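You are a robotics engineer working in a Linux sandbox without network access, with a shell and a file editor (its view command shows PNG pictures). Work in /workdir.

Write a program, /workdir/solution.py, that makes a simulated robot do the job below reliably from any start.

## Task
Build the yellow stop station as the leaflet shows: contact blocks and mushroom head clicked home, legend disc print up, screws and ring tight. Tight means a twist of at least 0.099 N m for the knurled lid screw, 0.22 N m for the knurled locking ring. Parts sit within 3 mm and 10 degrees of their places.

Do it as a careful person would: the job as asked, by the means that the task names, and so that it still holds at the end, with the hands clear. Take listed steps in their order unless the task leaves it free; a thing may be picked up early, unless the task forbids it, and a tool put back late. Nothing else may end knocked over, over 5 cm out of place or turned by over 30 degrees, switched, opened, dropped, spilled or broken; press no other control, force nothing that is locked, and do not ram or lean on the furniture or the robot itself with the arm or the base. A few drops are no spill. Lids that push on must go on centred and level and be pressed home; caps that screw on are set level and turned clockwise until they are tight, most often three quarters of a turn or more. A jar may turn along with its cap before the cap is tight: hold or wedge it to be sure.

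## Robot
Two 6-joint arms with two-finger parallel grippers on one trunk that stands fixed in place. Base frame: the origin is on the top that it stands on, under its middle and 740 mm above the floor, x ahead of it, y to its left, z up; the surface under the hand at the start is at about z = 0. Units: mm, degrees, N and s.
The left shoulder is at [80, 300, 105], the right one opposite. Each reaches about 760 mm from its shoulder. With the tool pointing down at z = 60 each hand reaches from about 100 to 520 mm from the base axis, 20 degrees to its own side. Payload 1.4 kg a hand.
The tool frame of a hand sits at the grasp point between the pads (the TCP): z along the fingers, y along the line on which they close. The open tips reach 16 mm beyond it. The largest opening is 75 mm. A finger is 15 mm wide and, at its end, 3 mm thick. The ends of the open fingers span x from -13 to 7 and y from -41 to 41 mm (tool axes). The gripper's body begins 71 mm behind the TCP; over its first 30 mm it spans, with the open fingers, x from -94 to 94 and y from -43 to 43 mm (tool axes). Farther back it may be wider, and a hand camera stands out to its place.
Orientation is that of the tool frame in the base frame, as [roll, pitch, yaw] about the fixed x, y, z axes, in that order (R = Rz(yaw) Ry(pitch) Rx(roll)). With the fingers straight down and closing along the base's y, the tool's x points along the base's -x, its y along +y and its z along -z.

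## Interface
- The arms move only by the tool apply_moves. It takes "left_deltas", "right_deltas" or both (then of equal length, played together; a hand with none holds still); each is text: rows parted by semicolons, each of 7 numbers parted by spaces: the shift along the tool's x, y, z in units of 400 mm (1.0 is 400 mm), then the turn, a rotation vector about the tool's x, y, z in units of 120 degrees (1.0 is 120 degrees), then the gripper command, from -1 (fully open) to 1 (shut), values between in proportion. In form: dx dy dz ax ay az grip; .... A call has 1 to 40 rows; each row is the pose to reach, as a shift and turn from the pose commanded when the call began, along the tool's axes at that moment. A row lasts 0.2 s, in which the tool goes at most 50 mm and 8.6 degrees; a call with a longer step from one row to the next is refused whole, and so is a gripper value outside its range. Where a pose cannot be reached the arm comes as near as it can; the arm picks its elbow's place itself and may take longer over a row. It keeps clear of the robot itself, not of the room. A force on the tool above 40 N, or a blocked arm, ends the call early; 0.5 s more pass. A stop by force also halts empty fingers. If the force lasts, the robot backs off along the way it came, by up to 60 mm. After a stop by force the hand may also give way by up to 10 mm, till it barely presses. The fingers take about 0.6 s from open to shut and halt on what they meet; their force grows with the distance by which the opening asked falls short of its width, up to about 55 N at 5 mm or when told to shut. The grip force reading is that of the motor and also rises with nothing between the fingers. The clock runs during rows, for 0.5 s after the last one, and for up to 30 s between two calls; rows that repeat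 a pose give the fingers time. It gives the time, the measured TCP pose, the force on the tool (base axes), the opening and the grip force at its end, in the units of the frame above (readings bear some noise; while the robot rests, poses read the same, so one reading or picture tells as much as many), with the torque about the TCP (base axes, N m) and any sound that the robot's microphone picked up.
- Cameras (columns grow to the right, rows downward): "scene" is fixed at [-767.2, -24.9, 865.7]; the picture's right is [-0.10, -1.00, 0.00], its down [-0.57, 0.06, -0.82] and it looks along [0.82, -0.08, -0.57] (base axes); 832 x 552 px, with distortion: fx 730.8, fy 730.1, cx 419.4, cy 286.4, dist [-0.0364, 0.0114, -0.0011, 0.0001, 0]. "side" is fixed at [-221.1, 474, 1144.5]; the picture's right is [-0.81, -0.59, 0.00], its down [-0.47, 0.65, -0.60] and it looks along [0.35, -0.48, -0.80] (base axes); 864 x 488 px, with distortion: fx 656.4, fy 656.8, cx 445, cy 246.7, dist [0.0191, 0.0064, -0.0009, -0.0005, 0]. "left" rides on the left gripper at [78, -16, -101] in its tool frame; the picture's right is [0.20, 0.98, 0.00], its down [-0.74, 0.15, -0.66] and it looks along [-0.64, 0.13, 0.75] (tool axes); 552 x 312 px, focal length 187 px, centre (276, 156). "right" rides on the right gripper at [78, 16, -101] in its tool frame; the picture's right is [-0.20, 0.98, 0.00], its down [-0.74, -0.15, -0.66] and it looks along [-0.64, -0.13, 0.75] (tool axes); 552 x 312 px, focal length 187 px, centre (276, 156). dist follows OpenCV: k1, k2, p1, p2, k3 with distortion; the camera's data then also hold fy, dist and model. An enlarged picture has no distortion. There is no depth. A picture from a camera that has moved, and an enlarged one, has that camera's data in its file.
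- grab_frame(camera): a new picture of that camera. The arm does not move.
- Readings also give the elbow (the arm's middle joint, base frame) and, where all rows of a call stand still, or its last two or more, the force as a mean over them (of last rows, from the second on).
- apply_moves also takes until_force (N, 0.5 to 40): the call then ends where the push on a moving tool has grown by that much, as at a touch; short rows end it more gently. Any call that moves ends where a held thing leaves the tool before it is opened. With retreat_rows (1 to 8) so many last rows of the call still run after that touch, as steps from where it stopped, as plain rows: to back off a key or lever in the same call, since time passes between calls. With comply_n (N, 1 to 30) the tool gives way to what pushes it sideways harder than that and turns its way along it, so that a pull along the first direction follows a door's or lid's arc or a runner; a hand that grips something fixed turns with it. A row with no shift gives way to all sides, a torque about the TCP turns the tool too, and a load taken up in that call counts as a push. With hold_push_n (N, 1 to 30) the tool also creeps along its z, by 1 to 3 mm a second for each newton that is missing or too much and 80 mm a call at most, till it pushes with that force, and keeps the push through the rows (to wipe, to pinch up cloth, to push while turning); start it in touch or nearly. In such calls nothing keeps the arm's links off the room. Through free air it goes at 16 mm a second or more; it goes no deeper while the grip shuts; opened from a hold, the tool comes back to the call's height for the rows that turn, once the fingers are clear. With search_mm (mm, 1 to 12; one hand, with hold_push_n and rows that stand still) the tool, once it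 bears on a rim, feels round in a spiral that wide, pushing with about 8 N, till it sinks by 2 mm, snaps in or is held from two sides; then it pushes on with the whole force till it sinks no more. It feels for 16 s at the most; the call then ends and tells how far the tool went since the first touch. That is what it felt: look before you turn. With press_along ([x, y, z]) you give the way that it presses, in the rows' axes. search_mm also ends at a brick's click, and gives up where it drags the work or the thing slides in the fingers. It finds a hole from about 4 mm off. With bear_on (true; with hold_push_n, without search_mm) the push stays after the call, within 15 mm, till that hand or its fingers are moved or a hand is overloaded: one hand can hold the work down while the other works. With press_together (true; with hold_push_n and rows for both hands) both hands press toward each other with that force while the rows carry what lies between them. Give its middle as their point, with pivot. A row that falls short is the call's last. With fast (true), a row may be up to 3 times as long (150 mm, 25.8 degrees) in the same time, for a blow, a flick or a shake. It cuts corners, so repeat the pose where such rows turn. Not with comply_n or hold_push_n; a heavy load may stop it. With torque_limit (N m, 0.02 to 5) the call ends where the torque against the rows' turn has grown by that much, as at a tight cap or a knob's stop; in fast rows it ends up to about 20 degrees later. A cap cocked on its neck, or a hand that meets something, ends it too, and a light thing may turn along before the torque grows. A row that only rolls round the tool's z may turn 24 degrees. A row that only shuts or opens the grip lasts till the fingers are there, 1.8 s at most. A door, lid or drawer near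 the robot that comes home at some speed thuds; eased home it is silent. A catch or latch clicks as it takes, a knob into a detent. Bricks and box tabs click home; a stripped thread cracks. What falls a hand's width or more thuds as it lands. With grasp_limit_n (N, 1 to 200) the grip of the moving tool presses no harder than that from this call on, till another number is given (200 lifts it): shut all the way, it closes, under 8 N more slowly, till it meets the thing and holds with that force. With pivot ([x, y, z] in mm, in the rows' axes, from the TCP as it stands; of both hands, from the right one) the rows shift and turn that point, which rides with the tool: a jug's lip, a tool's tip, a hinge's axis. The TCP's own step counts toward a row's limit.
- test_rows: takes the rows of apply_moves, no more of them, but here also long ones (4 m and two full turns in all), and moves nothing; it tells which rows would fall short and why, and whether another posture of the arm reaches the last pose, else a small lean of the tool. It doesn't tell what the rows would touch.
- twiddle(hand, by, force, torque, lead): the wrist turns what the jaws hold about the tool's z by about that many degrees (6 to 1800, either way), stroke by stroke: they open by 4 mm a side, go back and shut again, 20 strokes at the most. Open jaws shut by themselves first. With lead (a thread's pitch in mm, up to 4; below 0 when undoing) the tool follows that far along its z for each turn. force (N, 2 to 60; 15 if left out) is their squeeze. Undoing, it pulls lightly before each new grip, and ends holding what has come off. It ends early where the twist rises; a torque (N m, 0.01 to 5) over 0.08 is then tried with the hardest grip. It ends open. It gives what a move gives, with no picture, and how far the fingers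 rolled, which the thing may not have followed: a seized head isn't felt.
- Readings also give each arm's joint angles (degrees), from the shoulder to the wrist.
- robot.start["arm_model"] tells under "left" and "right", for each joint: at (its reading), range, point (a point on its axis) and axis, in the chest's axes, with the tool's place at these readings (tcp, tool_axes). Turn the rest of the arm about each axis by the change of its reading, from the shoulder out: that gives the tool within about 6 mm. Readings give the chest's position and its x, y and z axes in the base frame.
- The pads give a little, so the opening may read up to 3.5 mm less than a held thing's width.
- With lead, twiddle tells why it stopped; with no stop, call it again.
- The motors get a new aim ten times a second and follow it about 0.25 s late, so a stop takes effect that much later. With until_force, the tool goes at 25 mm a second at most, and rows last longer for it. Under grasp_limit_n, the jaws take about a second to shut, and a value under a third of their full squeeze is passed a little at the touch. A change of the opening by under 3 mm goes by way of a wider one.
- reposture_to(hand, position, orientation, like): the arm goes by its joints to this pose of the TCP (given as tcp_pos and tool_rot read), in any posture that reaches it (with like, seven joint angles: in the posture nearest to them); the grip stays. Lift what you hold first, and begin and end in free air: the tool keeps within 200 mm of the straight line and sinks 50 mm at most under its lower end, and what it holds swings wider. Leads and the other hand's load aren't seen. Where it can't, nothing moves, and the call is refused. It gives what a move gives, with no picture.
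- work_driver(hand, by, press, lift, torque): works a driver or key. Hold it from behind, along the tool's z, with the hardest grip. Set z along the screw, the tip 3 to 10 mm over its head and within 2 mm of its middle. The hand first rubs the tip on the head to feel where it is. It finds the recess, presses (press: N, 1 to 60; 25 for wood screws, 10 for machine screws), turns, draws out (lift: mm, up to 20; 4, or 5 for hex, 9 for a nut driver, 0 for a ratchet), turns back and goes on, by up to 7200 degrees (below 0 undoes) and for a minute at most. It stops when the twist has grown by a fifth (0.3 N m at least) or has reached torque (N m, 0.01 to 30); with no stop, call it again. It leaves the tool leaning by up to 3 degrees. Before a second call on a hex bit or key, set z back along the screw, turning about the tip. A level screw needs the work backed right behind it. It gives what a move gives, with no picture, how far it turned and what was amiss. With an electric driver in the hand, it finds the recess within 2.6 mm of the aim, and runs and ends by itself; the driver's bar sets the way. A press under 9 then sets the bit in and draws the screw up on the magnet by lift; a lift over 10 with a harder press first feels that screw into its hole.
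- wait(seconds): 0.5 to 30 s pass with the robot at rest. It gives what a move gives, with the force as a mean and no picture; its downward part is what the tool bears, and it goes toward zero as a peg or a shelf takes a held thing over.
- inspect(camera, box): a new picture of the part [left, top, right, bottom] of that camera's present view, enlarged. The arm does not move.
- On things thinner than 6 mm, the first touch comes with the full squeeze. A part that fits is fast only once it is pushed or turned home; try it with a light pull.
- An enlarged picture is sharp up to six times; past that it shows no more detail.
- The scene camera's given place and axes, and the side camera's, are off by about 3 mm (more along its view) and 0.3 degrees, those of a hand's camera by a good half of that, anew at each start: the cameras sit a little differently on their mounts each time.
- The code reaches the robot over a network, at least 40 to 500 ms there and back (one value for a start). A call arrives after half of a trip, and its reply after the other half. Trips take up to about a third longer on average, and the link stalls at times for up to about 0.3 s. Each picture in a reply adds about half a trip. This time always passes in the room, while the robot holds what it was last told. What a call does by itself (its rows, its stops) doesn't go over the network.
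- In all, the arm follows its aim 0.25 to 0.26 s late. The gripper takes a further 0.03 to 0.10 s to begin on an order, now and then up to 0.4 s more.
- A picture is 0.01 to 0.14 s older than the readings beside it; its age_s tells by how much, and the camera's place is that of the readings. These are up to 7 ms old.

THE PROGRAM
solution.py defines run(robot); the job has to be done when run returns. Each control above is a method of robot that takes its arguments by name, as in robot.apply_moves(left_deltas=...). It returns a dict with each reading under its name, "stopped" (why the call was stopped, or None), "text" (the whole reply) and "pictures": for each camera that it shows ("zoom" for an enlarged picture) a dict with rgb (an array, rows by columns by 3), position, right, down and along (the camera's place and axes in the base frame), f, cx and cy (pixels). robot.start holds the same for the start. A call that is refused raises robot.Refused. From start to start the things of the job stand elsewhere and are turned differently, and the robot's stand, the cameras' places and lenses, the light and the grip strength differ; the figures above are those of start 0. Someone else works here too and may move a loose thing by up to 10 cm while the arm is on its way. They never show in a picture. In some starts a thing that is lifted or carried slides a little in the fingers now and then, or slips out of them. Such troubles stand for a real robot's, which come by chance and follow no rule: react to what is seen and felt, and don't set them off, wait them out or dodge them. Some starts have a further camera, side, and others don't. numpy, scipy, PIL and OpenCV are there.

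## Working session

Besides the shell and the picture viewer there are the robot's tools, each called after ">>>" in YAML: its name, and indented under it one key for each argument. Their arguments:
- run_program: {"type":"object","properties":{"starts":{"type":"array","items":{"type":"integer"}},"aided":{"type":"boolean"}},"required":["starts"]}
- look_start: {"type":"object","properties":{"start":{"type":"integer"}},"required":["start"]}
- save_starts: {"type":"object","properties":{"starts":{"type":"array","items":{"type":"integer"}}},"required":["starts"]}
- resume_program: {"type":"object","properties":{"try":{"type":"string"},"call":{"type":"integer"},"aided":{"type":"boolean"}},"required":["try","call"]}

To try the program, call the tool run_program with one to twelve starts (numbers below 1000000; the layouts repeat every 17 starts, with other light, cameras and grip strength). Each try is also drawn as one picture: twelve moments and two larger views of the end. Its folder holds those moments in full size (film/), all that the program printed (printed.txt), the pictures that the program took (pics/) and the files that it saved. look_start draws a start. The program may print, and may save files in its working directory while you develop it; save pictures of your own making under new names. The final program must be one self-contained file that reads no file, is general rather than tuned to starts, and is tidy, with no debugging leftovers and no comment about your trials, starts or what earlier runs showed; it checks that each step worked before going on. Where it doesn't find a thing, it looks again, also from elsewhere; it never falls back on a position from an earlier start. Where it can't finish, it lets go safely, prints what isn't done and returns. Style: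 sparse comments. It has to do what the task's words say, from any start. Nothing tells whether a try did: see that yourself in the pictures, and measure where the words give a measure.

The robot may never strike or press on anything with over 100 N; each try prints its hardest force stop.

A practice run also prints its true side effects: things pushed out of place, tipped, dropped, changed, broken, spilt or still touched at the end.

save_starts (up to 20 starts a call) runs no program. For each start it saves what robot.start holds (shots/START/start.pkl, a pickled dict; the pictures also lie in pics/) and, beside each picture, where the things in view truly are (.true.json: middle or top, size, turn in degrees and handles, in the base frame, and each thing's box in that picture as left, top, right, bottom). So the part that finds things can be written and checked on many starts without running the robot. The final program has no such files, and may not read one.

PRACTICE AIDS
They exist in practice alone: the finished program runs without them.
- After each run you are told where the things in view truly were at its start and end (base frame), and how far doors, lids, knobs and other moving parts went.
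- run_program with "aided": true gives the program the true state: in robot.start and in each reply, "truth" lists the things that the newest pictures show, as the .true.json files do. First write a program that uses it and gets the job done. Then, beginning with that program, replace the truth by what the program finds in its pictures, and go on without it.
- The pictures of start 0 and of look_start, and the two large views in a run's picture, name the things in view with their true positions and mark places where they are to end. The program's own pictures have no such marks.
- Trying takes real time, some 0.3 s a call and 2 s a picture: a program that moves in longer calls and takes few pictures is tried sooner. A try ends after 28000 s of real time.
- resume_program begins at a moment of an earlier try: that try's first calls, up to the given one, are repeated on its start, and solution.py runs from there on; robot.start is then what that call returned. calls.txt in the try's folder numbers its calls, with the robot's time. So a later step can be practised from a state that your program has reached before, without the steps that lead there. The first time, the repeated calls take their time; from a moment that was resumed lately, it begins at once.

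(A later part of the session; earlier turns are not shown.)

View /tmp/m.png

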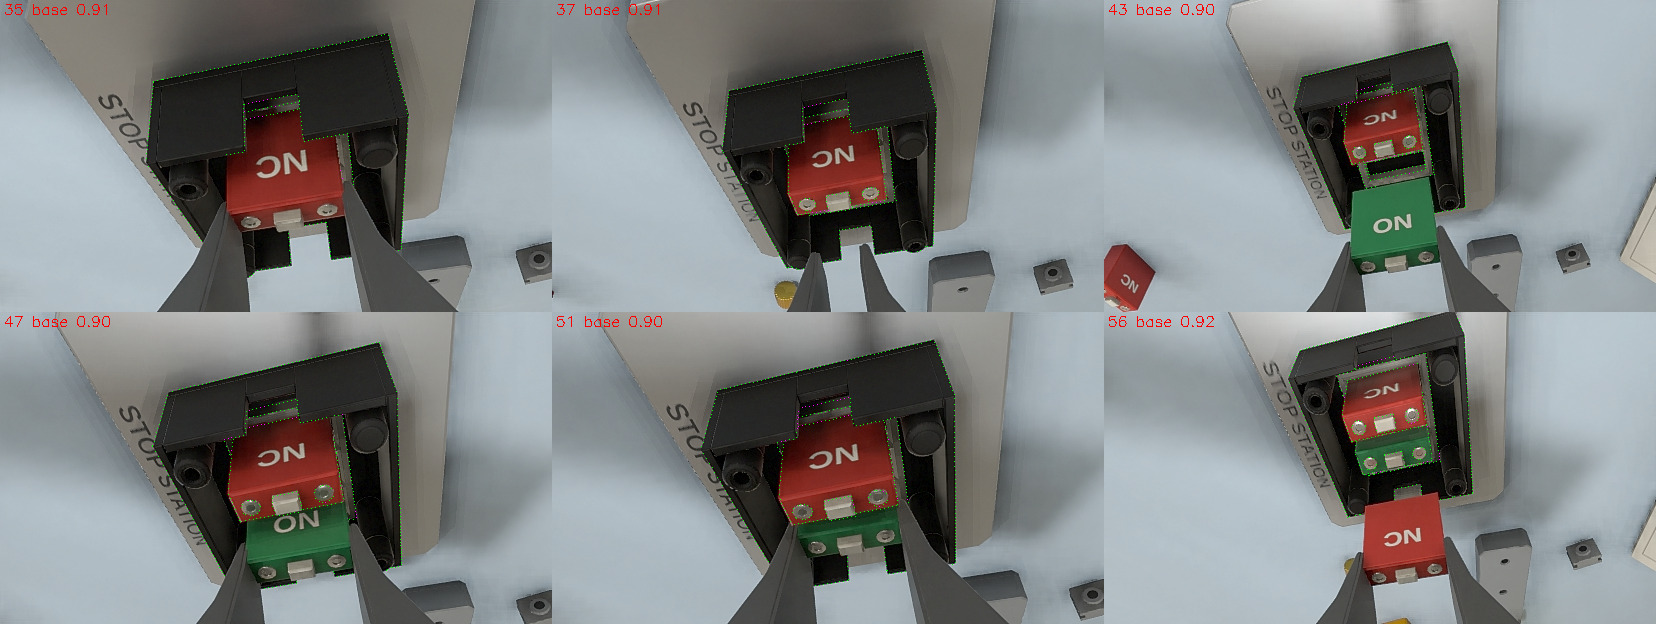

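```bash
cd /workdir && ls && wc -l src/*.py solution.py && cat src/k_job.py
```

```text
build.py
dev
mont.py
old
pics
runs
shots
show.py
solution.py
src
start0
   109 src/a_geometry.py
   145 src/b_shapes.py
   170 src/c_vision.py
   200 src/d_world.py
   216 src/e_arm.py
   153 src/f_kinds.py
   259 src/g_planning.py
   250 src/h_search.py
   177 src/i_survey.py
   177 src/j_handling.py
   322 src/k_job.py
   114 src/z_debug.py
  2171 solution.py
  4463 total
# ---------------------------------------------------------------------------------------------- the job

SLOTS = [Place(shift(x, 0, 13.9), 0, 6.1, 50, 12, 14) for x in (-17, 0, 17)]
NOTCHES = [Place(shift(x, 0, 23.4), 11.5, 18.6, 37, 12, 0) for x in (-35.6, 35.6)]
LID_PLACE = Place(shift(z=43), 0, 5, 22, 12, 15)
HOLES = [Place(shift(s * 28, s * 27, 77), 14, 33.6, 42, 40, 0) for s in (1, -1)]
DISC_PLACE = Place(shift(z=77), 7.5, 14.3, 33, 12, 0)
RING_PLACE = Place(shift(z=79), 9.5, 12.3, 31, 5, 0)
HEAD_PLACE = Place(shift(z=92.7), 0, 9.8, 18, 12, 20)
STEPS = [(RED_BLOCK, SLOTS[::2]), (GREEN_BLOCK, SLOTS[1:2]), (RED_BLOCK, SLOTS[::2]), (GROMMET, NOTCHES),
         (GROMMET, NOTCHES), (LID, [LID_PLACE]), (SCREW, HOLES), (SCREW, HOLES), (DISC, [DISC_PLACE]),
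         (RING, [RING_PLACE]), (HEAD, [HEAD_PLACE])]

# Width and height of the pinch, how high the part stands on the start of its thread, the turn from there to its
# seat, and the twist in N m to leave it with.
Thread = collections.namedtuple("Thread", "width height start angle twist")
THREADS = {SCREW: Thread(15.4, 4, 3, 1450, 0.19), RING: Thread(31.3, 3, 9.5, 2160, 0.3)}
ROLL_FRICTION = SLACK[5] * STIFFNESS[5]


def offset(world, thing, place):
    """How a part stands to its place: the shift of its lowest point and its turn."""
    seat, foot = world.station.pose @ place.pose, shift(z=thing.model.points[:, 2].min())
    return untwist(inv(seat @ foot) @ nearest_like(thing.kind, thing.pose, seat) @ foot)


def align(world, arm, place, goal, aim):
    """Brings the held part in line with its place, or beside it by aim, just above where it enters."""
    thing = arm.load
    for count in range(8):
        arm.settle(goal(place.entry + 4, aim))
        thing.loosen(np.diag(np.square([0.05, 0.05, 0.05, 0.1, 0.1, 0.1])))
        confirm(arm, world.station, thing)
        miss = offset(world, thing, place)
        log("  miss", miss)  #dbg
        if norm(miss[:2] - aim) < 0.7 + 0.2 * count and abs(miss[3:5 if thing.kind.round else 6]).max() < 1.3:
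            return
    raise Trouble(f"the {thing.kind.name} doesn't come in line with its place")


def lower(world, arm, place, goal, aim, effort):
    """Lets the held part down into its place and presses it home if it needs that. Tells whether it got there."""
    thing = arm.load
    for height in [place.entry - 8] * (place.entry > place.release + 12) + [place.release]:
        arm.sink(goal(height + 1 - 2 * effort, aim))
        if place.force:
            arm.press(thing.pose[:3, 3], effort * place.force)
        confirm(arm, world.station, thing)
        miss = offset(world, thing, place)
        log("  lowered", height, miss, arm.clicked)  #dbg
        cocked = 0.6 * norm(miss[3:5]) / (1 + world.setbacks) if thing.kind is LID else 0
        if miss[2] + cocked > (height + place.entry) / 2 + 2 * arm.clicked or norm(miss[:2]) > 6:
            return False
        aim = miss[:2]
    return True


def clicked_home(arm, place):
    """Whether a part that has been pressed down was heard to click, if need be under more force, or resists a pull."""
    for effort in (1.5, 2):
        if not arm.clicked:
            arm.press(arm.load.pose[:3, 3], effort * place.force)
    before = arm.pose[2, 3]
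    if not arm.clicked:
        arm.press(arm.load.pose[:3, 3], -6)
    return arm.pose[2, 3] < before + 3


def insert(world, arm, place, like):
    """Takes the held part down into its place. Where it sticks, it is lifted and aimed nearer or farther, as that
    is the direction in which the camera measures worst. A screw's tip skids away from the hand, so it aims short."""
    def goal(height, aside=(0, 0)):
        return world.station.pose @ shift(*aside, height) @ place.pose @ like @ inv(thing.local)

    def rise(height):
        arm.glide(shift(z=goal(height)[2, 3] - arm.pose[2, 3]) @ arm.pose)

    thing = arm.load
    aims = (-0.8, -2.2, -3.6, 0.6, -5) if thing.kind is SCREW else (0, -1, 1, -2, 2)
    arm.travel(goal(place.clear + 3))
    confirm(arm, world.station, thing, border=15)
    arm.settle(goal(place.clear + 3), 6)
    confirm(arm, world.station, thing)
    arm.glide(goal(place.clear), goal(place.entry + 5), speed=0.2)
    try:
        for farther, effort in zip(aims, (1, 1, 1.3, 1.3, 1.6)):
            ray = (thing.middle - arm.eye[:3, 3]) @ world.station.pose[:3, :3]
            aim, arm.clicked = farther * ray[:2] / (0.6 * norm(ray) + abs(ray[2])), False
            align(world, arm, place, goal, aim)
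            if lower(world, arm, place, goal, aim, effort):
                if not place.force or thing.kind is LID or clicked_home(arm, place):
                    return
            rise(place.entry + 5)
        raise Trouble(f"the {thing.kind.name} doesn't go in")
    except Trouble:
        if arm.load:
            rise(place.clear)
        raise


def height_of(world, arm, thing, place):
    """How high a loose part stands above its place; inf if it isn't seen in line with it."""
    seat = nearest_like(thing.kind, world.station.pose @ place.pose, thing.pose)
    thing.put(seat, thing.leeway)
    view = arm.view_of(world.station, thing, border=12)
    arm.measure(view, world.station)
    seat, heights = nearest_like(thing.kind, world.station.pose @ place.pose, seat), np.arange(0, place.entry + 2, 2.5)
    support, pose = arm.best_of(view, thing, shift(z=heights) @ seat,
                                np.diag(np.square([0.5, 0.5, 1.2, 1.5, 1.5, 1])), 0.05 * (heights > 4))
    thing.put(pose, spread(pose, 1, 1, 1, 2))
    log("  height", thing.kind.name, "%.2f" % support, offset(world, thing, place))  #dbg
    return offset(world, thing, place)[2] if support > thing.kind.least - 0.1 else np.inf


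def stands_below(world, arm, thing, place, limit):
    """Whether a loose part is in its place below a height, as seen from where the hand is or else from elsewhere."""
    elsewhere = vantages(arm, (world.station.pose @ place.pose)[:3, 3], ((0, 70), (50, 70), (-50, 70)))
    return any(height_of(world, arm, thing, place) < limit for _ in itertools.chain([arm], elsewhere))


def shows_print(arm):
    """Whether there are fine dark strokes on the upper face of the held disc."""
    disc, view = arm.load, arm.view_of(arm.load)
    face = np.stack(np.meshgrid(*[np.arange(-30, 30, 0.25)] * 2, [2.0]), -1)[:, :, 0]
    light = view.sample_at(move(inv(arm.eye) @ disc.pose, face), view.features, 0)[..., 0]
    strokes = cv2.morphologyEx(light, cv2.MORPH_BLACKHAT, np.ones((9, 9)))[abs(norm(face, axis=2) - 20) < 4]
    log("  print %.3f" % (strokes > 0.2).mean())  #dbg
    return (strokes > 0.2).mean() > 0.015


def put_in(world, kind, places):
    """Fetches a part and leaves it in one of the places, a threaded one on the start of its thread."""
    arm, place, like = fetch(world, kind, places)
    thing = arm.load
    if kind is DISC: shows_print(arm)  #dbg
    if kind is DISC and thing.fallen and not shows_print(arm):
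        raise Missing("the print of the legend disc doesn't face up")
    arm.chances -= 1
    insert(world, arm, place, like)
    let_go(arm, 7)
    released = arm.pose
    withdraw(arm, 20)
    if place.force:
        top = move(world.station.pose @ place.pose, [(0, 0, kind.model.solids[0].points[:, 2].max())])[0]
        tips_on_top = frame(released[:3, :3], top) @ shift(np.clip(60 * released[2, 0], -6, 6), 0, -TIP)
        world.latched.append((arm, inv(world.station.pose) @ tips_on_top, place.force))
    if kind is GROMMET and 2.5 < height_of(world, arm, thing, place) < place.entry - 2:
        arm.open(8)
        arm.glide(shift(z=14) @ released)
        arm.sink(shift(z=-4) @ released)
        withdraw(arm, 20)
    limit = 4 + (THREADS[kind].start if kind in THREADS else 0)
    if not place.force and kind is not RING and not stands_below(world, arm, thing, place, limit):
        thing.lose(fallen=True)
        raise Trouble(f"the {kind.name} has not dropped into its place")
    return thing, place


def press_home(world):
    """Presses with the fingertips on every part that has been clicked in and isn't covered yet."""
    find_station(world)
    for arm, tool, force in world.latched:
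        park(world.other(arm))
        arm.travel(shift(z=20) @ world.station.pose @ tool, 14)
        confirm(arm, world.station, border=15)
        arm.settle(shift(z=6) @ world.station.pose @ tool)
        arm.sink(shift(z=-1) @ world.station.pose @ tool)
        arm.press((arm.pose @ PADS)[:3, 3], 1.3 * force)
        withdraw(arm)
    world.popped = False


def widest_stroke(world, arm, thing, place, thread):
    """Pinches about a part's axis, 3 degrees apart, that make a wide clockwise turn with as little lean as there is
    room for, and at which of them the hand can come and go."""
    space, gap, strokes = Space(world, arm, [thing]), thread.width + 9, []
    for lean in range(0, 31, 6):
        tools = np.array([place.pose @ pinch(thread.height, azimuth, lean) for azimuth in range(180, -180, -3)])
        free, entry = (space.strain(np.stack([shift(z=up) @ world.station.pose @ tools for up in ups]), gap)
                       for ups in ((-1, 5), (0, 10, 20)))
        order = np.roll(np.arange(len(free)), -free.argmax())
        runs = [list(run) for ok, run in itertools.groupby(order, lambda k: free[k] < 4) if ok]
        strokes += [(len(run) - 1.5 * lean, tools[run], entry[run].argmin()) for run in runs
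                    if len(run) > 20 and entry[run].min() < 5]
    if not strokes:
        raise Trouble(f"there is no room to turn the {thing.kind.name}")
    log("  strokes", [(round(leaning(s[1] @ inv(turn("z", 0)))[0]), len(s[1]), s[0]) for s in strokes])  #dbg
    return max(strokes, key=lambda stroke: stroke[0])[1:]


def wring(arm, path, twist):
    """Turns on in small steps, with the hardest grip and bearing down, and tells whether the twist was reached."""
    lead, felt = arm.lead(arm.pose[:3, 3], 8), []
    arm.shut()
    arm.send(path[0] + np.outer([0.3, 0.7, 1], lead))
    for joints in path[1:]:
        arm.send([joints + lead])
        felt.append(arm.reply[arm.name + "_ft_torque"][2] - ROLL_FRICTION)
        if len(felt) > 3 and min(np.mean(felt[-4:]), felt[-1]) > twist or len(felt) > 9 and max(felt) < 0.4 * twist:
            break
    log("  wring", np.array(felt), "z %.1f" % arm.pose[2, 3])  #dbg
    arm.send(np.linspace(arm.commanded, arm.joints, 3)[1:])
    return np.mean(felt[-4:]) > twist


def screw_down(world, thing, place):
    """Runs a part down its thread stroke by stroke and tightens it."""
    def joints(poses, up=0.0):
        return arm.joints_for(shift(z=up) @ world.station.pose @ poses)

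    def swing(start, end):
        """Takes the open fingers from one pinch of the stroke to another."""
        arm.open(gap)
        if start != end:
            way = tools[np.linspace(start, end, abs(end - start) + 1, dtype=int)]
            arm.send(arm.rows_along(joints(way, 1), 3.4), fast=True)

    def reached():
        return abs(joints(tools)[:, 5] - arm.joints[5]).argmin()

    thread, limit, turned = THREADS[thing.kind], 0.1, 0
    find_station(world)
    arm = world.nearest_arm
    park(world.other(arm))
    (tools, entry), gap = widest_stroke(world, arm, thing, place, thread), thread.width + 9
    arm.open(gap)
    arm.travel(joints(tools[entry], 20))
    confirm(arm, world.station, border=15)
    arm.settle(shift(z=20) @ world.station.pose @ tools[entry], 6)
    arm.sink(world.station.pose @ tools[entry], 20)
    swing(entry, 0)
    for _ in range(20 + thread.angle // len(tools)):
        arm.shut(28)
        if abs(arm.gap - thread.width) > 4:
            arm.open(gap)
            withdraw(arm, 20)
            if not stands_below(world, arm, thing, place, 4 + thread.start):
                thing.lose(fallen=True)
            raise Trouble(f"the {thing.kind.name} is not between the fingers")
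        free = arm.send(arm.rows_along(joints(tools, -1), 3.4), fast=True, torque_limit=limit)
        turned += 3 * reached()
        log("  stroke", turned, free, arm.gap, arm.reply[arm.name + "_ft_torque"], "t=%.0f" % arm.reply["clock"])  #dbg
        swing(reached(), 0)
        world.station.loosen(spread(world.station.pose, 0.3, 0, 0, 0.5))
        arm.measure(arm.view_of(world.station), world.station)
        if free and turned < 1.2 * thread.angle:
            continue
        arm.settle(world.station.pose @ tools[0], 6)
        steps = np.array([blend(a, b, share) for a, b in zip(tools[:20], tools[1:]) for share in (0, 0.5)])
        tight = wring(arm, joints(steps), thread.twist)
        swing(reached(), entry if tight else 0)
        if tight:
            arm.glide(shift(z=20) @ arm.pose)
            if stands_below(world, arm, thing, place, 4 + thread.start / 3):
                return
            raise Trouble(f"the {thing.kind.name} has jammed above its seat")
        if turned > 1.7 * thread.angle:
            break
        limit += 0.02
        arm.settle(world.station.pose @ tools[0], 6)
    raise Trouble(f"the {thing.kind.name} doesn't get tight")


def join(world, thing, place):
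    """Makes a part that is in its place a part of the station."""
    station, solids, sign = world.station, world.station.model.solids, world.station.kind.sign
    if thing.kind is LID:
        solids, sign = [solids[0], box(-37, 37, -36, 36, 10, 43, "black", weight=0)], LID.sign._replace(height=68)
        station.loosen(spread(station.pose, 0.5, 1, 0.5, 0.5))
        world.latched = []
    station.kind = Kind(BASE.name, solids + [solid.moved(place.pose) for solid in thing.model.solids],
                        station.bodies + carried(thing.bodies, place.pose), sign, 2, least=BASE.least)
    station.model, station.bodies = station.kind.model, station.kind.bodies
    station.loosen(spread(station.pose, 0.3, 0, 0, 0.3))
    world.things.remove(thing)
    world.filled.append(place)


def vacant(world, places):
    """The free places. The slots are filled from the near end, as the fingers are broad on the far side."""
    places = [place for place in places if not any(place is filled for filled in world.filled)]
    places.sort(key=lambda place: norm((world.station.pose @ place.pose)[:3, 3] - SHOULDER[world.nearest_arm.name]))
    return places if world.filled else places[:1]


def mount(world, kind, places):
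    """One step of the leaflet. A part that is in its place from an earlier attempt is left there."""
    if world.begun is None or world.begun[0].lost:
        world.begun = put_in(world, kind, places)
    if kind in THREADS:
        screw_down(world, *world.begun)
    join(world, *world.begun)
    world.begun = None


def assemble(world):
    for kind, places in STEPS[len(world.filled):]:
        insist(world, mount, kind, vacant(world, places))
        if world.popped:
            insist(world, press_home, tries=3)
        checkpoint(world, "DONE " + kind.name)  #dbg


def stand_clear(world):
    """Sets down whatever a hand still holds and takes both hands away."""
    for arm in world.arms:
        with contextlib.suppress(Trouble):
            if arm.load:
                set_down(world, arm, choose_stopover(world, arm, STEPS[len(world.filled)][1]))
        with contextlib.suppress(Trouble):
            park(arm)


def run(robot):
    world = World(robot)
    try:
        insist(world, survey, tries=3)
        assemble(world)
    except Exception as trouble:
        missing = ", ".join(kind.name for kind, _ in STEPS[len(world.filled):])
        print(f"Not done, as {trouble}: {missing}")
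    stand_clear(world)
```

```bash
cd /workdir && cat src/e_arm.py src/j_handling.py
```

```text
# ---------------------------------------------------------------------------------------------- the arms

SLACK = np.array([0.33, 0.5, 0.62, 0.47, 0.48, 0.42])  # how far friction lets each joint lag its command
STIFFNESS = np.radians([80, 80, 80, 10, 10, 10])  # N m a degree
ROCK = SLACK * [1, 1, -1, 1, 1, 1]
DRIFT = np.diag(np.square([0.7, 0.7, 0.7, 0.18, 0.18, 0.18]))  # what the arm's model leaves unexplained
PLAY = np.square([[0.12]])


def eased(length):
    """Shares of a way, one a row, that start and end gently and never step more than 1 / length."""
    rows = int(np.ceil(length + 1.5 * np.sqrt(min(length, 4)) + 0.2))
    speed = np.minimum(np.minimum(np.arange(1, rows + 1), np.arange(rows, 0, -1)), 3.0)
    return np.cumsum(speed) / speed.sum()


class Arm(Camera):
    """An arm with its hand camera. Poses are true ones; joint angles are those that the motors read."""

    def __init__(self, world, side):
        super().__init__(world, side, (1.7, 1.7, 5, 0.2, 0.2, 0.2))
        self.offsets, self.stand = self.belief.add([1.5, 1.2, 1.5, 2.5, 2.5, 3.5]), self.belief.add([10, 8, 7])
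        self.sag, self.play, self.drift = self.belief.add([0.2]), self.belief.add([0.12]), self.belief.add(np.zeros(6))
        self.belief.fade(self.drift, 0, DRIFT)
        self.joints, self.grip, self.load, self.chances = None, -1.0, None, 0
        self.met = self.clicked = False
        self.barred = []  # postures that proved hard to get to
        self.read(world.robot.start)
        self.command, self.parked = forward(side, self.joints), self.joints
        self.bracket = inv(self.command) @ self.given

    def read(self, reply):
        self.reply = reply
        axes = Rotation.from_euler("xyz", reply[self.name + "_tool_rot"], degrees=True).as_matrix()
        joints = inverse(self.name, frame(axes, reply[self.name + "_tcp_pos"]))
        if self.joints is not None:
            self.belief.fade(self.drift, np.exp(-abs(joints - self.joints).sum() / 60 - 0.02), DRIFT)
            self.belief.fade(self.play, 0.3, PLAY)
        self.joints, self.gap = joints, reply[self.name + "_finger_gap"]

    def errors(self, q):
        x = self.belief.mean
        return x[self.offsets] + x[self.play] * np.eye(6)[0] + x[self.sag] * self.lever(q)

    @staticmethod
    def lever(q):
        return np.sin(np.radians(q[..., 1:2])) * 2 * np.eye(6)[1]

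    @property
    def cargo(self):
        """Points all over the held part, in the tool frame."""
        return move(self.load.local, self.load.kind.balls) if self.load else ()

    def pose_at(self, q):
        x = self.belief.mean
        return shift(*x[self.stand]) @ forward(self.name, q + self.errors(q)) @ twist(x[self.drift])

    def joints_for(self, pose):
        x = self.belief.mean
        q = inverse(self.name, shift(*-x[self.stand]) @ pose @ inv(twist(x[self.drift])))
        return q - self.errors(q)

    @property
    def pose(self):
        return self.pose_at(self.joints)

    @property
    def eye(self):
        return self.pose @ self.bracket @ twist(self.belief.mean[self.mount])

    def terms(self, pose, hand=None):
        if hand is self:
            return super().terms(pose)
        J = -jacobian(self.name, self.joints + self.errors(self.joints),
                      shift(*-self.belief.mean[self.stand]) @ pose)
        return super().terms(pose) + [
            (self.offsets, J), (self.play, J[:, :1]), (self.sag, J @ self.lever(self.joints)[:, None]),
            (self.stand, -np.eye(6, 3) @ pose[:3, :3].T), (self.drift, -adjoint(inv(pose) @ self.pose))]

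    def loosen(self):
        self.belief.widen(self.drift, 10 * DRIFT)

    def find_fingers(self):
        """Measures how the camera sits on the hand."""
        model, terms = finger_model(self.gap), self.terms(self.pose, self)
        view = self.shoot_at(move(self.pose, [(6, s * self.gap / 2, z) for s in (1, -1) for z in (12, -25)]), 12)
        fit = Fit(view, model, inv(self.eye) @ self.pose, self.belief.predict(terms))
        debug_fit(self, view, None, fit, fit.support > 0.7)  #dbg
        if fit.support > 0.7:
            self.belief.update(terms, fit)
        return fit.support > 0.7

    def send(self, path, **options):
        """Commands joint angles, one set a row. Tells whether all rows were played."""
        if np.isnan(path).any():
            raise Trouble("a pose is out of reach")
        robot, gap = self.world.robot, untwist(inv(self.command) @ forward(self.name, path[0]))
        lead_in = int(max(norm(gap[:3]) / 40, norm(gap[3:]) / 7.5) / (3 if options.get("fast") else 1))
        path = np.r_[np.linspace(self.commanded, path[0], lead_in + 2)[1:-1], path]
        for k in range(0, len(path), 40):
            poses = forward(self.name, path[k:k + 40])
            rows = [np.r_[untwist(inv(self.command) @ M) / np.repeat([400, 120], 3), self.grip] for M in poses]
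            text = ";".join(" ".join(f"{v:.6f}" for v in row) for row in rows)
            try:
                self.read(robot.apply_moves(**{self.name + "_deltas": text}, **options))
            except robot.Refused as refusal:
                raise Trouble(f"a move was refused: {refusal}") from refusal
            text = self.reply["text"]
            self.clicked |= bool(re.search(r"heard:.*(snap|click)", text))
            self.world.popped |= bool(re.search(r"heard:.*pop", text))
            self.barred += [self.joints] * ("would meet" in text)
            played = not self.reply["stopped"] and "out of reach" not in text
            self.command = poses[-1] if played else forward(self.name, self.joints)
            debug_send(self, played)  #dbg
            if self.load and (self.gap < 1 or "left the tool" in text):
                thing, self.load = self.load, None
                thing.lose(fallen=True)
                raise Trouble(f"the {thing.kind.name} slipped out of the fingers")
            if not played:
                return False
        return True

    @property
    def commanded(self):
        return inverse(self.name, self.command)

    def rows_along(self, path, speed=1.0):
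        """Rows along densely spaced joint angles, each joint commanded ahead by its friction."""
        poses = forward(self.name, path)
        steps = np.maximum(norm(np.diff(poses[:, :3, 3], axis=0), axis=1) / 38,
                           norm(np.diff(poses[:, :3, :3], axis=0), axis=(1, 2)) / 0.15)
        way = np.r_[0, np.cumsum(np.maximum(steps, abs(np.diff(path, axis=0)).max(1) / 9) / speed + 1e-9)]
        rows = np.stack([np.interp(eased(way[-1]) * way[-1], way, angles) for angles in path.T], 1)
        return rows + SLACK * np.tanh(np.diff(rows, axis=0, prepend=path[:1]) / 0.05)

    def learn(self, goal):
        """Puts half of what a free move has missed down to sag, which later commands then make up for."""
        self.command = forward(self.name, self.commanded + 0.5 * np.clip(self.joints - goal, -2 * SLACK, 2 * SLACK))

    def line(self, start, end):
        path = self.joints_for(np.array([blend(start, end, share) for share in np.linspace(0, 1, 12)]))
        if np.isnan(path).any():
            raise Trouble("a pose is out of reach")
        return np.clip(path, LOWEST + 0.8, HIGHEST - 0.8)

    def glide(self, *poses, speed=0.4):
        """Moves the tool along straight lines through the poses."""
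        lines = [self.line(a, b) for a, b in zip((self.pose,) + poses, poses)]
        if self.send(np.concatenate([self.rows_along(line, speed) for line in lines])):
            self.learn(lines[-1][-1])

    def settle(self, pose, rows=12):
        """Rocks the joints about a nearby pose, less and less, so that friction leaves them in its middle."""
        goal = np.clip(self.joints_for(pose), LOWEST + 1, HIGHEST - 1)
        swing = np.linspace(1.7, 0.7, rows) * (-1)**np.arange(rows)
        if self.send(goal + np.r_[swing, 0][:, None] * ROCK):
            self.learn(goal)

    def travel(self, goal, gap=None):
        """Goes round whatever is in the way to a pose or to joint angles, with the fingers at a gap."""
        goal = self.joints_for(goal) if np.ndim(goal) == 2 else goal
        if np.isnan(goal).any():
            raise Trouble("a pose is out of reach")
        path = Space(self.world, self).route(np.clip(goal, LOWEST + 1, HIGHEST - 1), self.gap, self.cargo)
        if not self.send(self.rows_along(path, 0.7 if self.load else 1.0)):
            raise Trouble("the arm was stopped on its way")
        self.learn(path[-1])
        if gap is not None and not self.load:
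            self.open(gap)

    def sink(self, pose, speed=12.0):
        """Moves slowly to a pose with rocking joints, so that what the hand holds can find its own way."""
        path, rows = self.line(self.pose, pose), 4 + int(norm((pose - self.pose)[:3, 3]) / (0.2 * speed))
        shares = np.minimum(np.arange(1, rows + 1) / (rows - 3), 1)
        path = np.stack([np.interp(shares, np.linspace(0, 1, len(path)), angles) for angles in path.T], 1)
        path += 0.5 * SLACK * np.tanh((path[-1] - path[0]) / 0.3)
        return self.send(np.r_[path + 0.9 * (-1)**np.arange(rows)[:, None] * ROCK, path[-1:]])

    def lowest_tip(self, pose):
        corners = move(pose, list(itertools.product((6, -6), (self.gap / 2, -self.gap / 2), [TIP])))
        return corners[corners[:, 2].argmin()]

    def feel_table(self, pose):
        """Touches the table under a pose with the fingertips, which tells how high the hand is."""
        for depth in (3, 6):
            played = self.sink(shift(z=-depth - self.lowest_tip(pose)[2]) @ pose)
            tip = self.lowest_tip(self.pose)
            log("  table", depth, tip[2])  #dbg
            if not played or tip[2] > 3:
                return
            if tip[2] > 1.5 - depth:
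                return self.belief.observe(self.belief.matrix(self.terms(shift(*tip))[1:])[2], tip[2], 0.3)

    def lead(self, point, force):
        """How far the commands have to run ahead of the joints to press straight down on a point."""
        J = jacobian(self.name, self.joints + self.errors(self.joints), shift(*point - self.belief.mean[self.stand]))
        return -force / 1000 * np.degrees(J[2]) / STIFFNESS

    def press(self, point, force):
        """Presses on a point that the tool already bears on, then lets up to a light push."""
        start, lead = self.commanded, self.lead(point, force)
        lead += SLACK * np.tanh(lead)
        shares = np.r_[np.linspace(0.12, 1, 8), 1, 1][:, None]
        self.send(np.clip(start + shares * (self.joints + lead - start), LOWEST, HIGHEST))
        log("  press", force, "F", self.reply.get(self.name + "_mean force"), "z %.1f" % self.pose[2, 3], sounds(self.reply))  #dbg
        self.send(np.linspace(self.commanded, self.joints + 0.3 * lead, 4)[1:])

    def open(self, gap):
        grip = float(np.clip(1 - gap / 37.5, -1, 1))
        if grip != self.grip:
            self.grip = grip
            self.send([self.commanded])

    def shut(self, force=200):
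        self.grip = 1.0
        self.send([self.commanded], grasp_limit_n=force)
# ---------------------------------------------------------------------------------------------- handling parts


def confirm(arm, *things, border=8.0):
    """Measures things anew from where the hand is. One that isn't where it should be is given up for lost."""
    view = arm.view_of(*things, border=border)
    for thing in things:
        if arm.measure(view, thing) or thing.hand and find_in_hand(arm):
            continue
        if thing.hand:
            arm.chances = 0
        else:
            thing.lose()
        raise Trouble(f"the {thing.kind.name} is not where it should be")


def find_in_hand(arm, *hunches):
    """Looks for the held part wherever it may have slid or swung to between the pads."""
    thing, view = arm.load, arm.view_of(arm.load, border=25)
    slips = [PADS @ shift(x, 0, z) @ turn("y", angle) @ inv(PADS)
             for x, z in ((0, 0), (6, 0), (-6, 0), (0, 6), (0, -6)) for angle in range(-45, 46, 15)]
    poses = [arm.pose @ local for local in hunches] + [arm.pose @ slip @ thing.local for slip in slips]
    support, pose = arm.best_of(view, thing, poses, spread(thing.pose, 3, 3, 8, 8) * thing.free + 0.01 * np.eye(6))
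    if support > thing.kind.least:
        thing.put(inv(arm.pose) @ pose, thing.leeway / 9, arm)
    return support > thing.kind.least and arm.measure(view, thing)


def withdraw(arm, rise=12.0):
    """Lifts the hand till what it holds is clear, then draws it back along its fingers, as far as the arm reaches."""
    space, best = Space(arm.world, arm), (-np.inf, ())
    for more, stages in itertools.product((0, 12, 24, 36), (slice(2, 4), slice(2, 3), slice(1, 2))):
        poses = approach(arm.pose, rise + more)[stages]
        q = arm.joints_for(poses)
        if ((q > LOWEST - 2) & (q < HIGHEST + 2)).all():
            room = space.clearance(np.linspace(q[0], q[-1], 4), arm.gap, arm.cargo).min()
            best = max(best, (min(room, 4) + stages.stop - more / 30, poses), key=lambda way: way[0])
    if len(best[1]):
        arm.glide(*best[1])


def take(arm, thing, tool):
    """Notes that the shut fingers have drawn the part between them."""
    seen = untwist(inv(arm.pose @ PADS) @ thing.pose @ tool @ PADS)
    local = PADS @ twist(seen * [1, 0, 1, 0, 1, 0]) @ inv(tool @ PADS)
    thing.put(local, between_pads(local, [0.7, 0.3, 0.7, 0.7, 1.5, 1]), arm)
    arm.load = thing


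def let_go(arm, wider):
    thing, pose, arm.load = arm.load, arm.load.pose, None
    thing.put(pose, spread(pose, 1, 1, 1, 2))
    arm.open(arm.gap + wider)


def pick(world, arm, thing, grasp, makeshift):
    def goal(stage=0):
        return approach(bent(thing.pose @ grasp.pose, *makeshift, gap, grasp.give))[stage]

    gap = opening(grasp, makeshift[0])
    park(world.other(arm))
    arm.travel(goal(3), gap)
    planned = goal()
    if recognise(arm, thing.kind, thing.middle) is not thing and not thing.lost:
        confirm(arm, thing, border=20)
    if thing.lost or norm(untwist(inv(planned) @ goal()) * [1, 1, 1, 0.6, 0.6, 0.6]) > 9:
        raise Trouble(f"the {thing.kind.name} has been moved")
    arm.glide(goal(2))
    for _ in range(3):
        arm.settle(goal(2), 8)
        confirm(arm, thing)
        if norm((arm.pose - goal(2))[:2, 3]) < 1.5:
            break
    if arm.lowest_tip(goal())[2] < 1.5 and abs(goal()[2, 1]) < 0.2:
        arm.feel_table(goal())
    arm.sink(goal())
    for _ in range(3):
        log("  at grasp", (arm.pose - goal())[:3, 3])  #dbg
        if norm((arm.pose - goal())[:3, 3] * [0.5, 0.5, 1]) < 1.3:
            break
        arm.settle(goal(), 6)
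    if norm((arm.pose - goal())[:3, 3]) > 5.5:
        raise Trouble(f"the hand doesn't get to the {thing.kind.name}")
    if abs(goal()[2, 1]) > 0.2:
        gap = grasp.width + 2.5
        arm.open(gap)
        arm.sink(shift(z=-2.5) @ goal())
        log("  deeper", (arm.pose - goal())[:3, 3], untwist(inv(arm.pose @ PADS) @ thing.pose @ grasp.pose @ PADS))  #dbg
    arm.shut()
    log("  shut", arm.gap, grasp.width, arm.reply[arm.name + "_grasp_force"])  #dbg
    where, as_it_lay = arm.pose, inv(arm.pose) @ thing.pose
    if -2.4 < arm.gap - grasp.width < 1.5 + abs(makeshift[0]) / 6:
        take(arm, thing, grasp.pose)
        withdraw(arm)
        if arm.measure(arm.view_of(thing), thing) or find_in_hand(arm, as_it_lay):
            return
        arm.glide(shift(z=12) @ where)
        arm.sink(where)
        arm.load = None
    thing.lose(fallen=True)
    arm.open(opening(grasp, makeshift[0]))
    raise Trouble(f"the {thing.kind.name} was not grasped")


def set_down(world, arm, pose):
    def goal(stage=0):
        return approach(pose @ inv(thing.local))[stage]

    thing, kind = arm.load, arm.load.kind
    arm.travel(goal(3))
    if not arm.measure(arm.view_of(thing), thing):
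        find_in_hand(arm)
    arm.glide(goal(2))
    arm.sink(shift(z=-0.5) @ goal())
    let_go(arm, 10)
    withdraw(arm)
    rests = [nearest_like(kind, levelled(kind, thing.pose, rest), thing.pose) for rest in kind.rests]
    rest = min(rests, key=lambda rest: norm(untwist(inv(rest) @ thing.pose)))
    thing.fallen |= norm(untwist(inv(rest) @ thing.pose) / [3, 3, 3, 10, 10, 10]) > 1
    thing.put(rest, spread(rest, 2, 0.2, 0.1, 3))
    if recognise(arm, kind, thing.middle) is not thing and not thing.lost:
        thing.fallen = True
        confirm(arm, thing, border=20)


def fetch(world, kind, places):
    """Gets a part into a hand so that it can go into one of the places, by way of the table if need be."""
    for _ in range(8):
        find_station(world)
        arm = next((arm for arm in world.arms if arm.load), None)
        if arm is None:
            things = [thing for thing in world.things if thing.kind is kind]
            for camera in world.fixed:
                scan(camera)
            search(world, things + [world.station])
            things = [thing for thing in things if not thing.lost]
            if not things or world.station.lost:
                raise Missing(f"the {kind.name} or the base is not to be seen")
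            find_holder(world)
            thing = min(things, key=lambda thing: norm(thing.middle - world.station.middle))
            arm, grasp, makeshift, direct = choose_grasp(world, thing, places)
            if not arm.met:
                meet(world, arm)
                continue
            arm.chances = 3 * direct
            pick(world, arm, thing, grasp, makeshift)
        place, like = choose_place(world, arm, places) if arm.chances > 0 else (None, None)
        if place:
            return arm, place, like
        set_down(world, arm, choose_stopover(world, arm, places))
    raise Trouble(f"the {kind.name} can't be grasped as it has to be")


def recover(world):
    """Gets the hands clear after a step that went wrong."""
    for arm in world.arms:
        with contextlib.suppress(Trouble):
            if arm.grip == 1 and not arm.load:
                arm.open(arm.gap + 8)
            if arm.pose[2, 3] < 70 or Space(world, arm).clearance(arm.joints[None], arm.gap)[0] < 10:
                withdraw(arm, 20)
            if arm.met:
                scan(arm)


def insist(world, step, *arguments, tries=12):
    """Does a step, and again if it goes wrong."""
    for world.setbacks in itertools.count():
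        try:
            return step(world, *arguments)
        except Trouble as trouble:
            tries -= 3 if isinstance(trouble, Missing) else 1
            print(f"{trouble}; {'trying again' if tries > 0 else 'giving up'}")
            log("TROUBLE", trouble, "t=%.0f" % max(arm.reply["clock"] for arm in world.arms))  #dbg
            recover(world)
            if tries <= 0:
                raise
```

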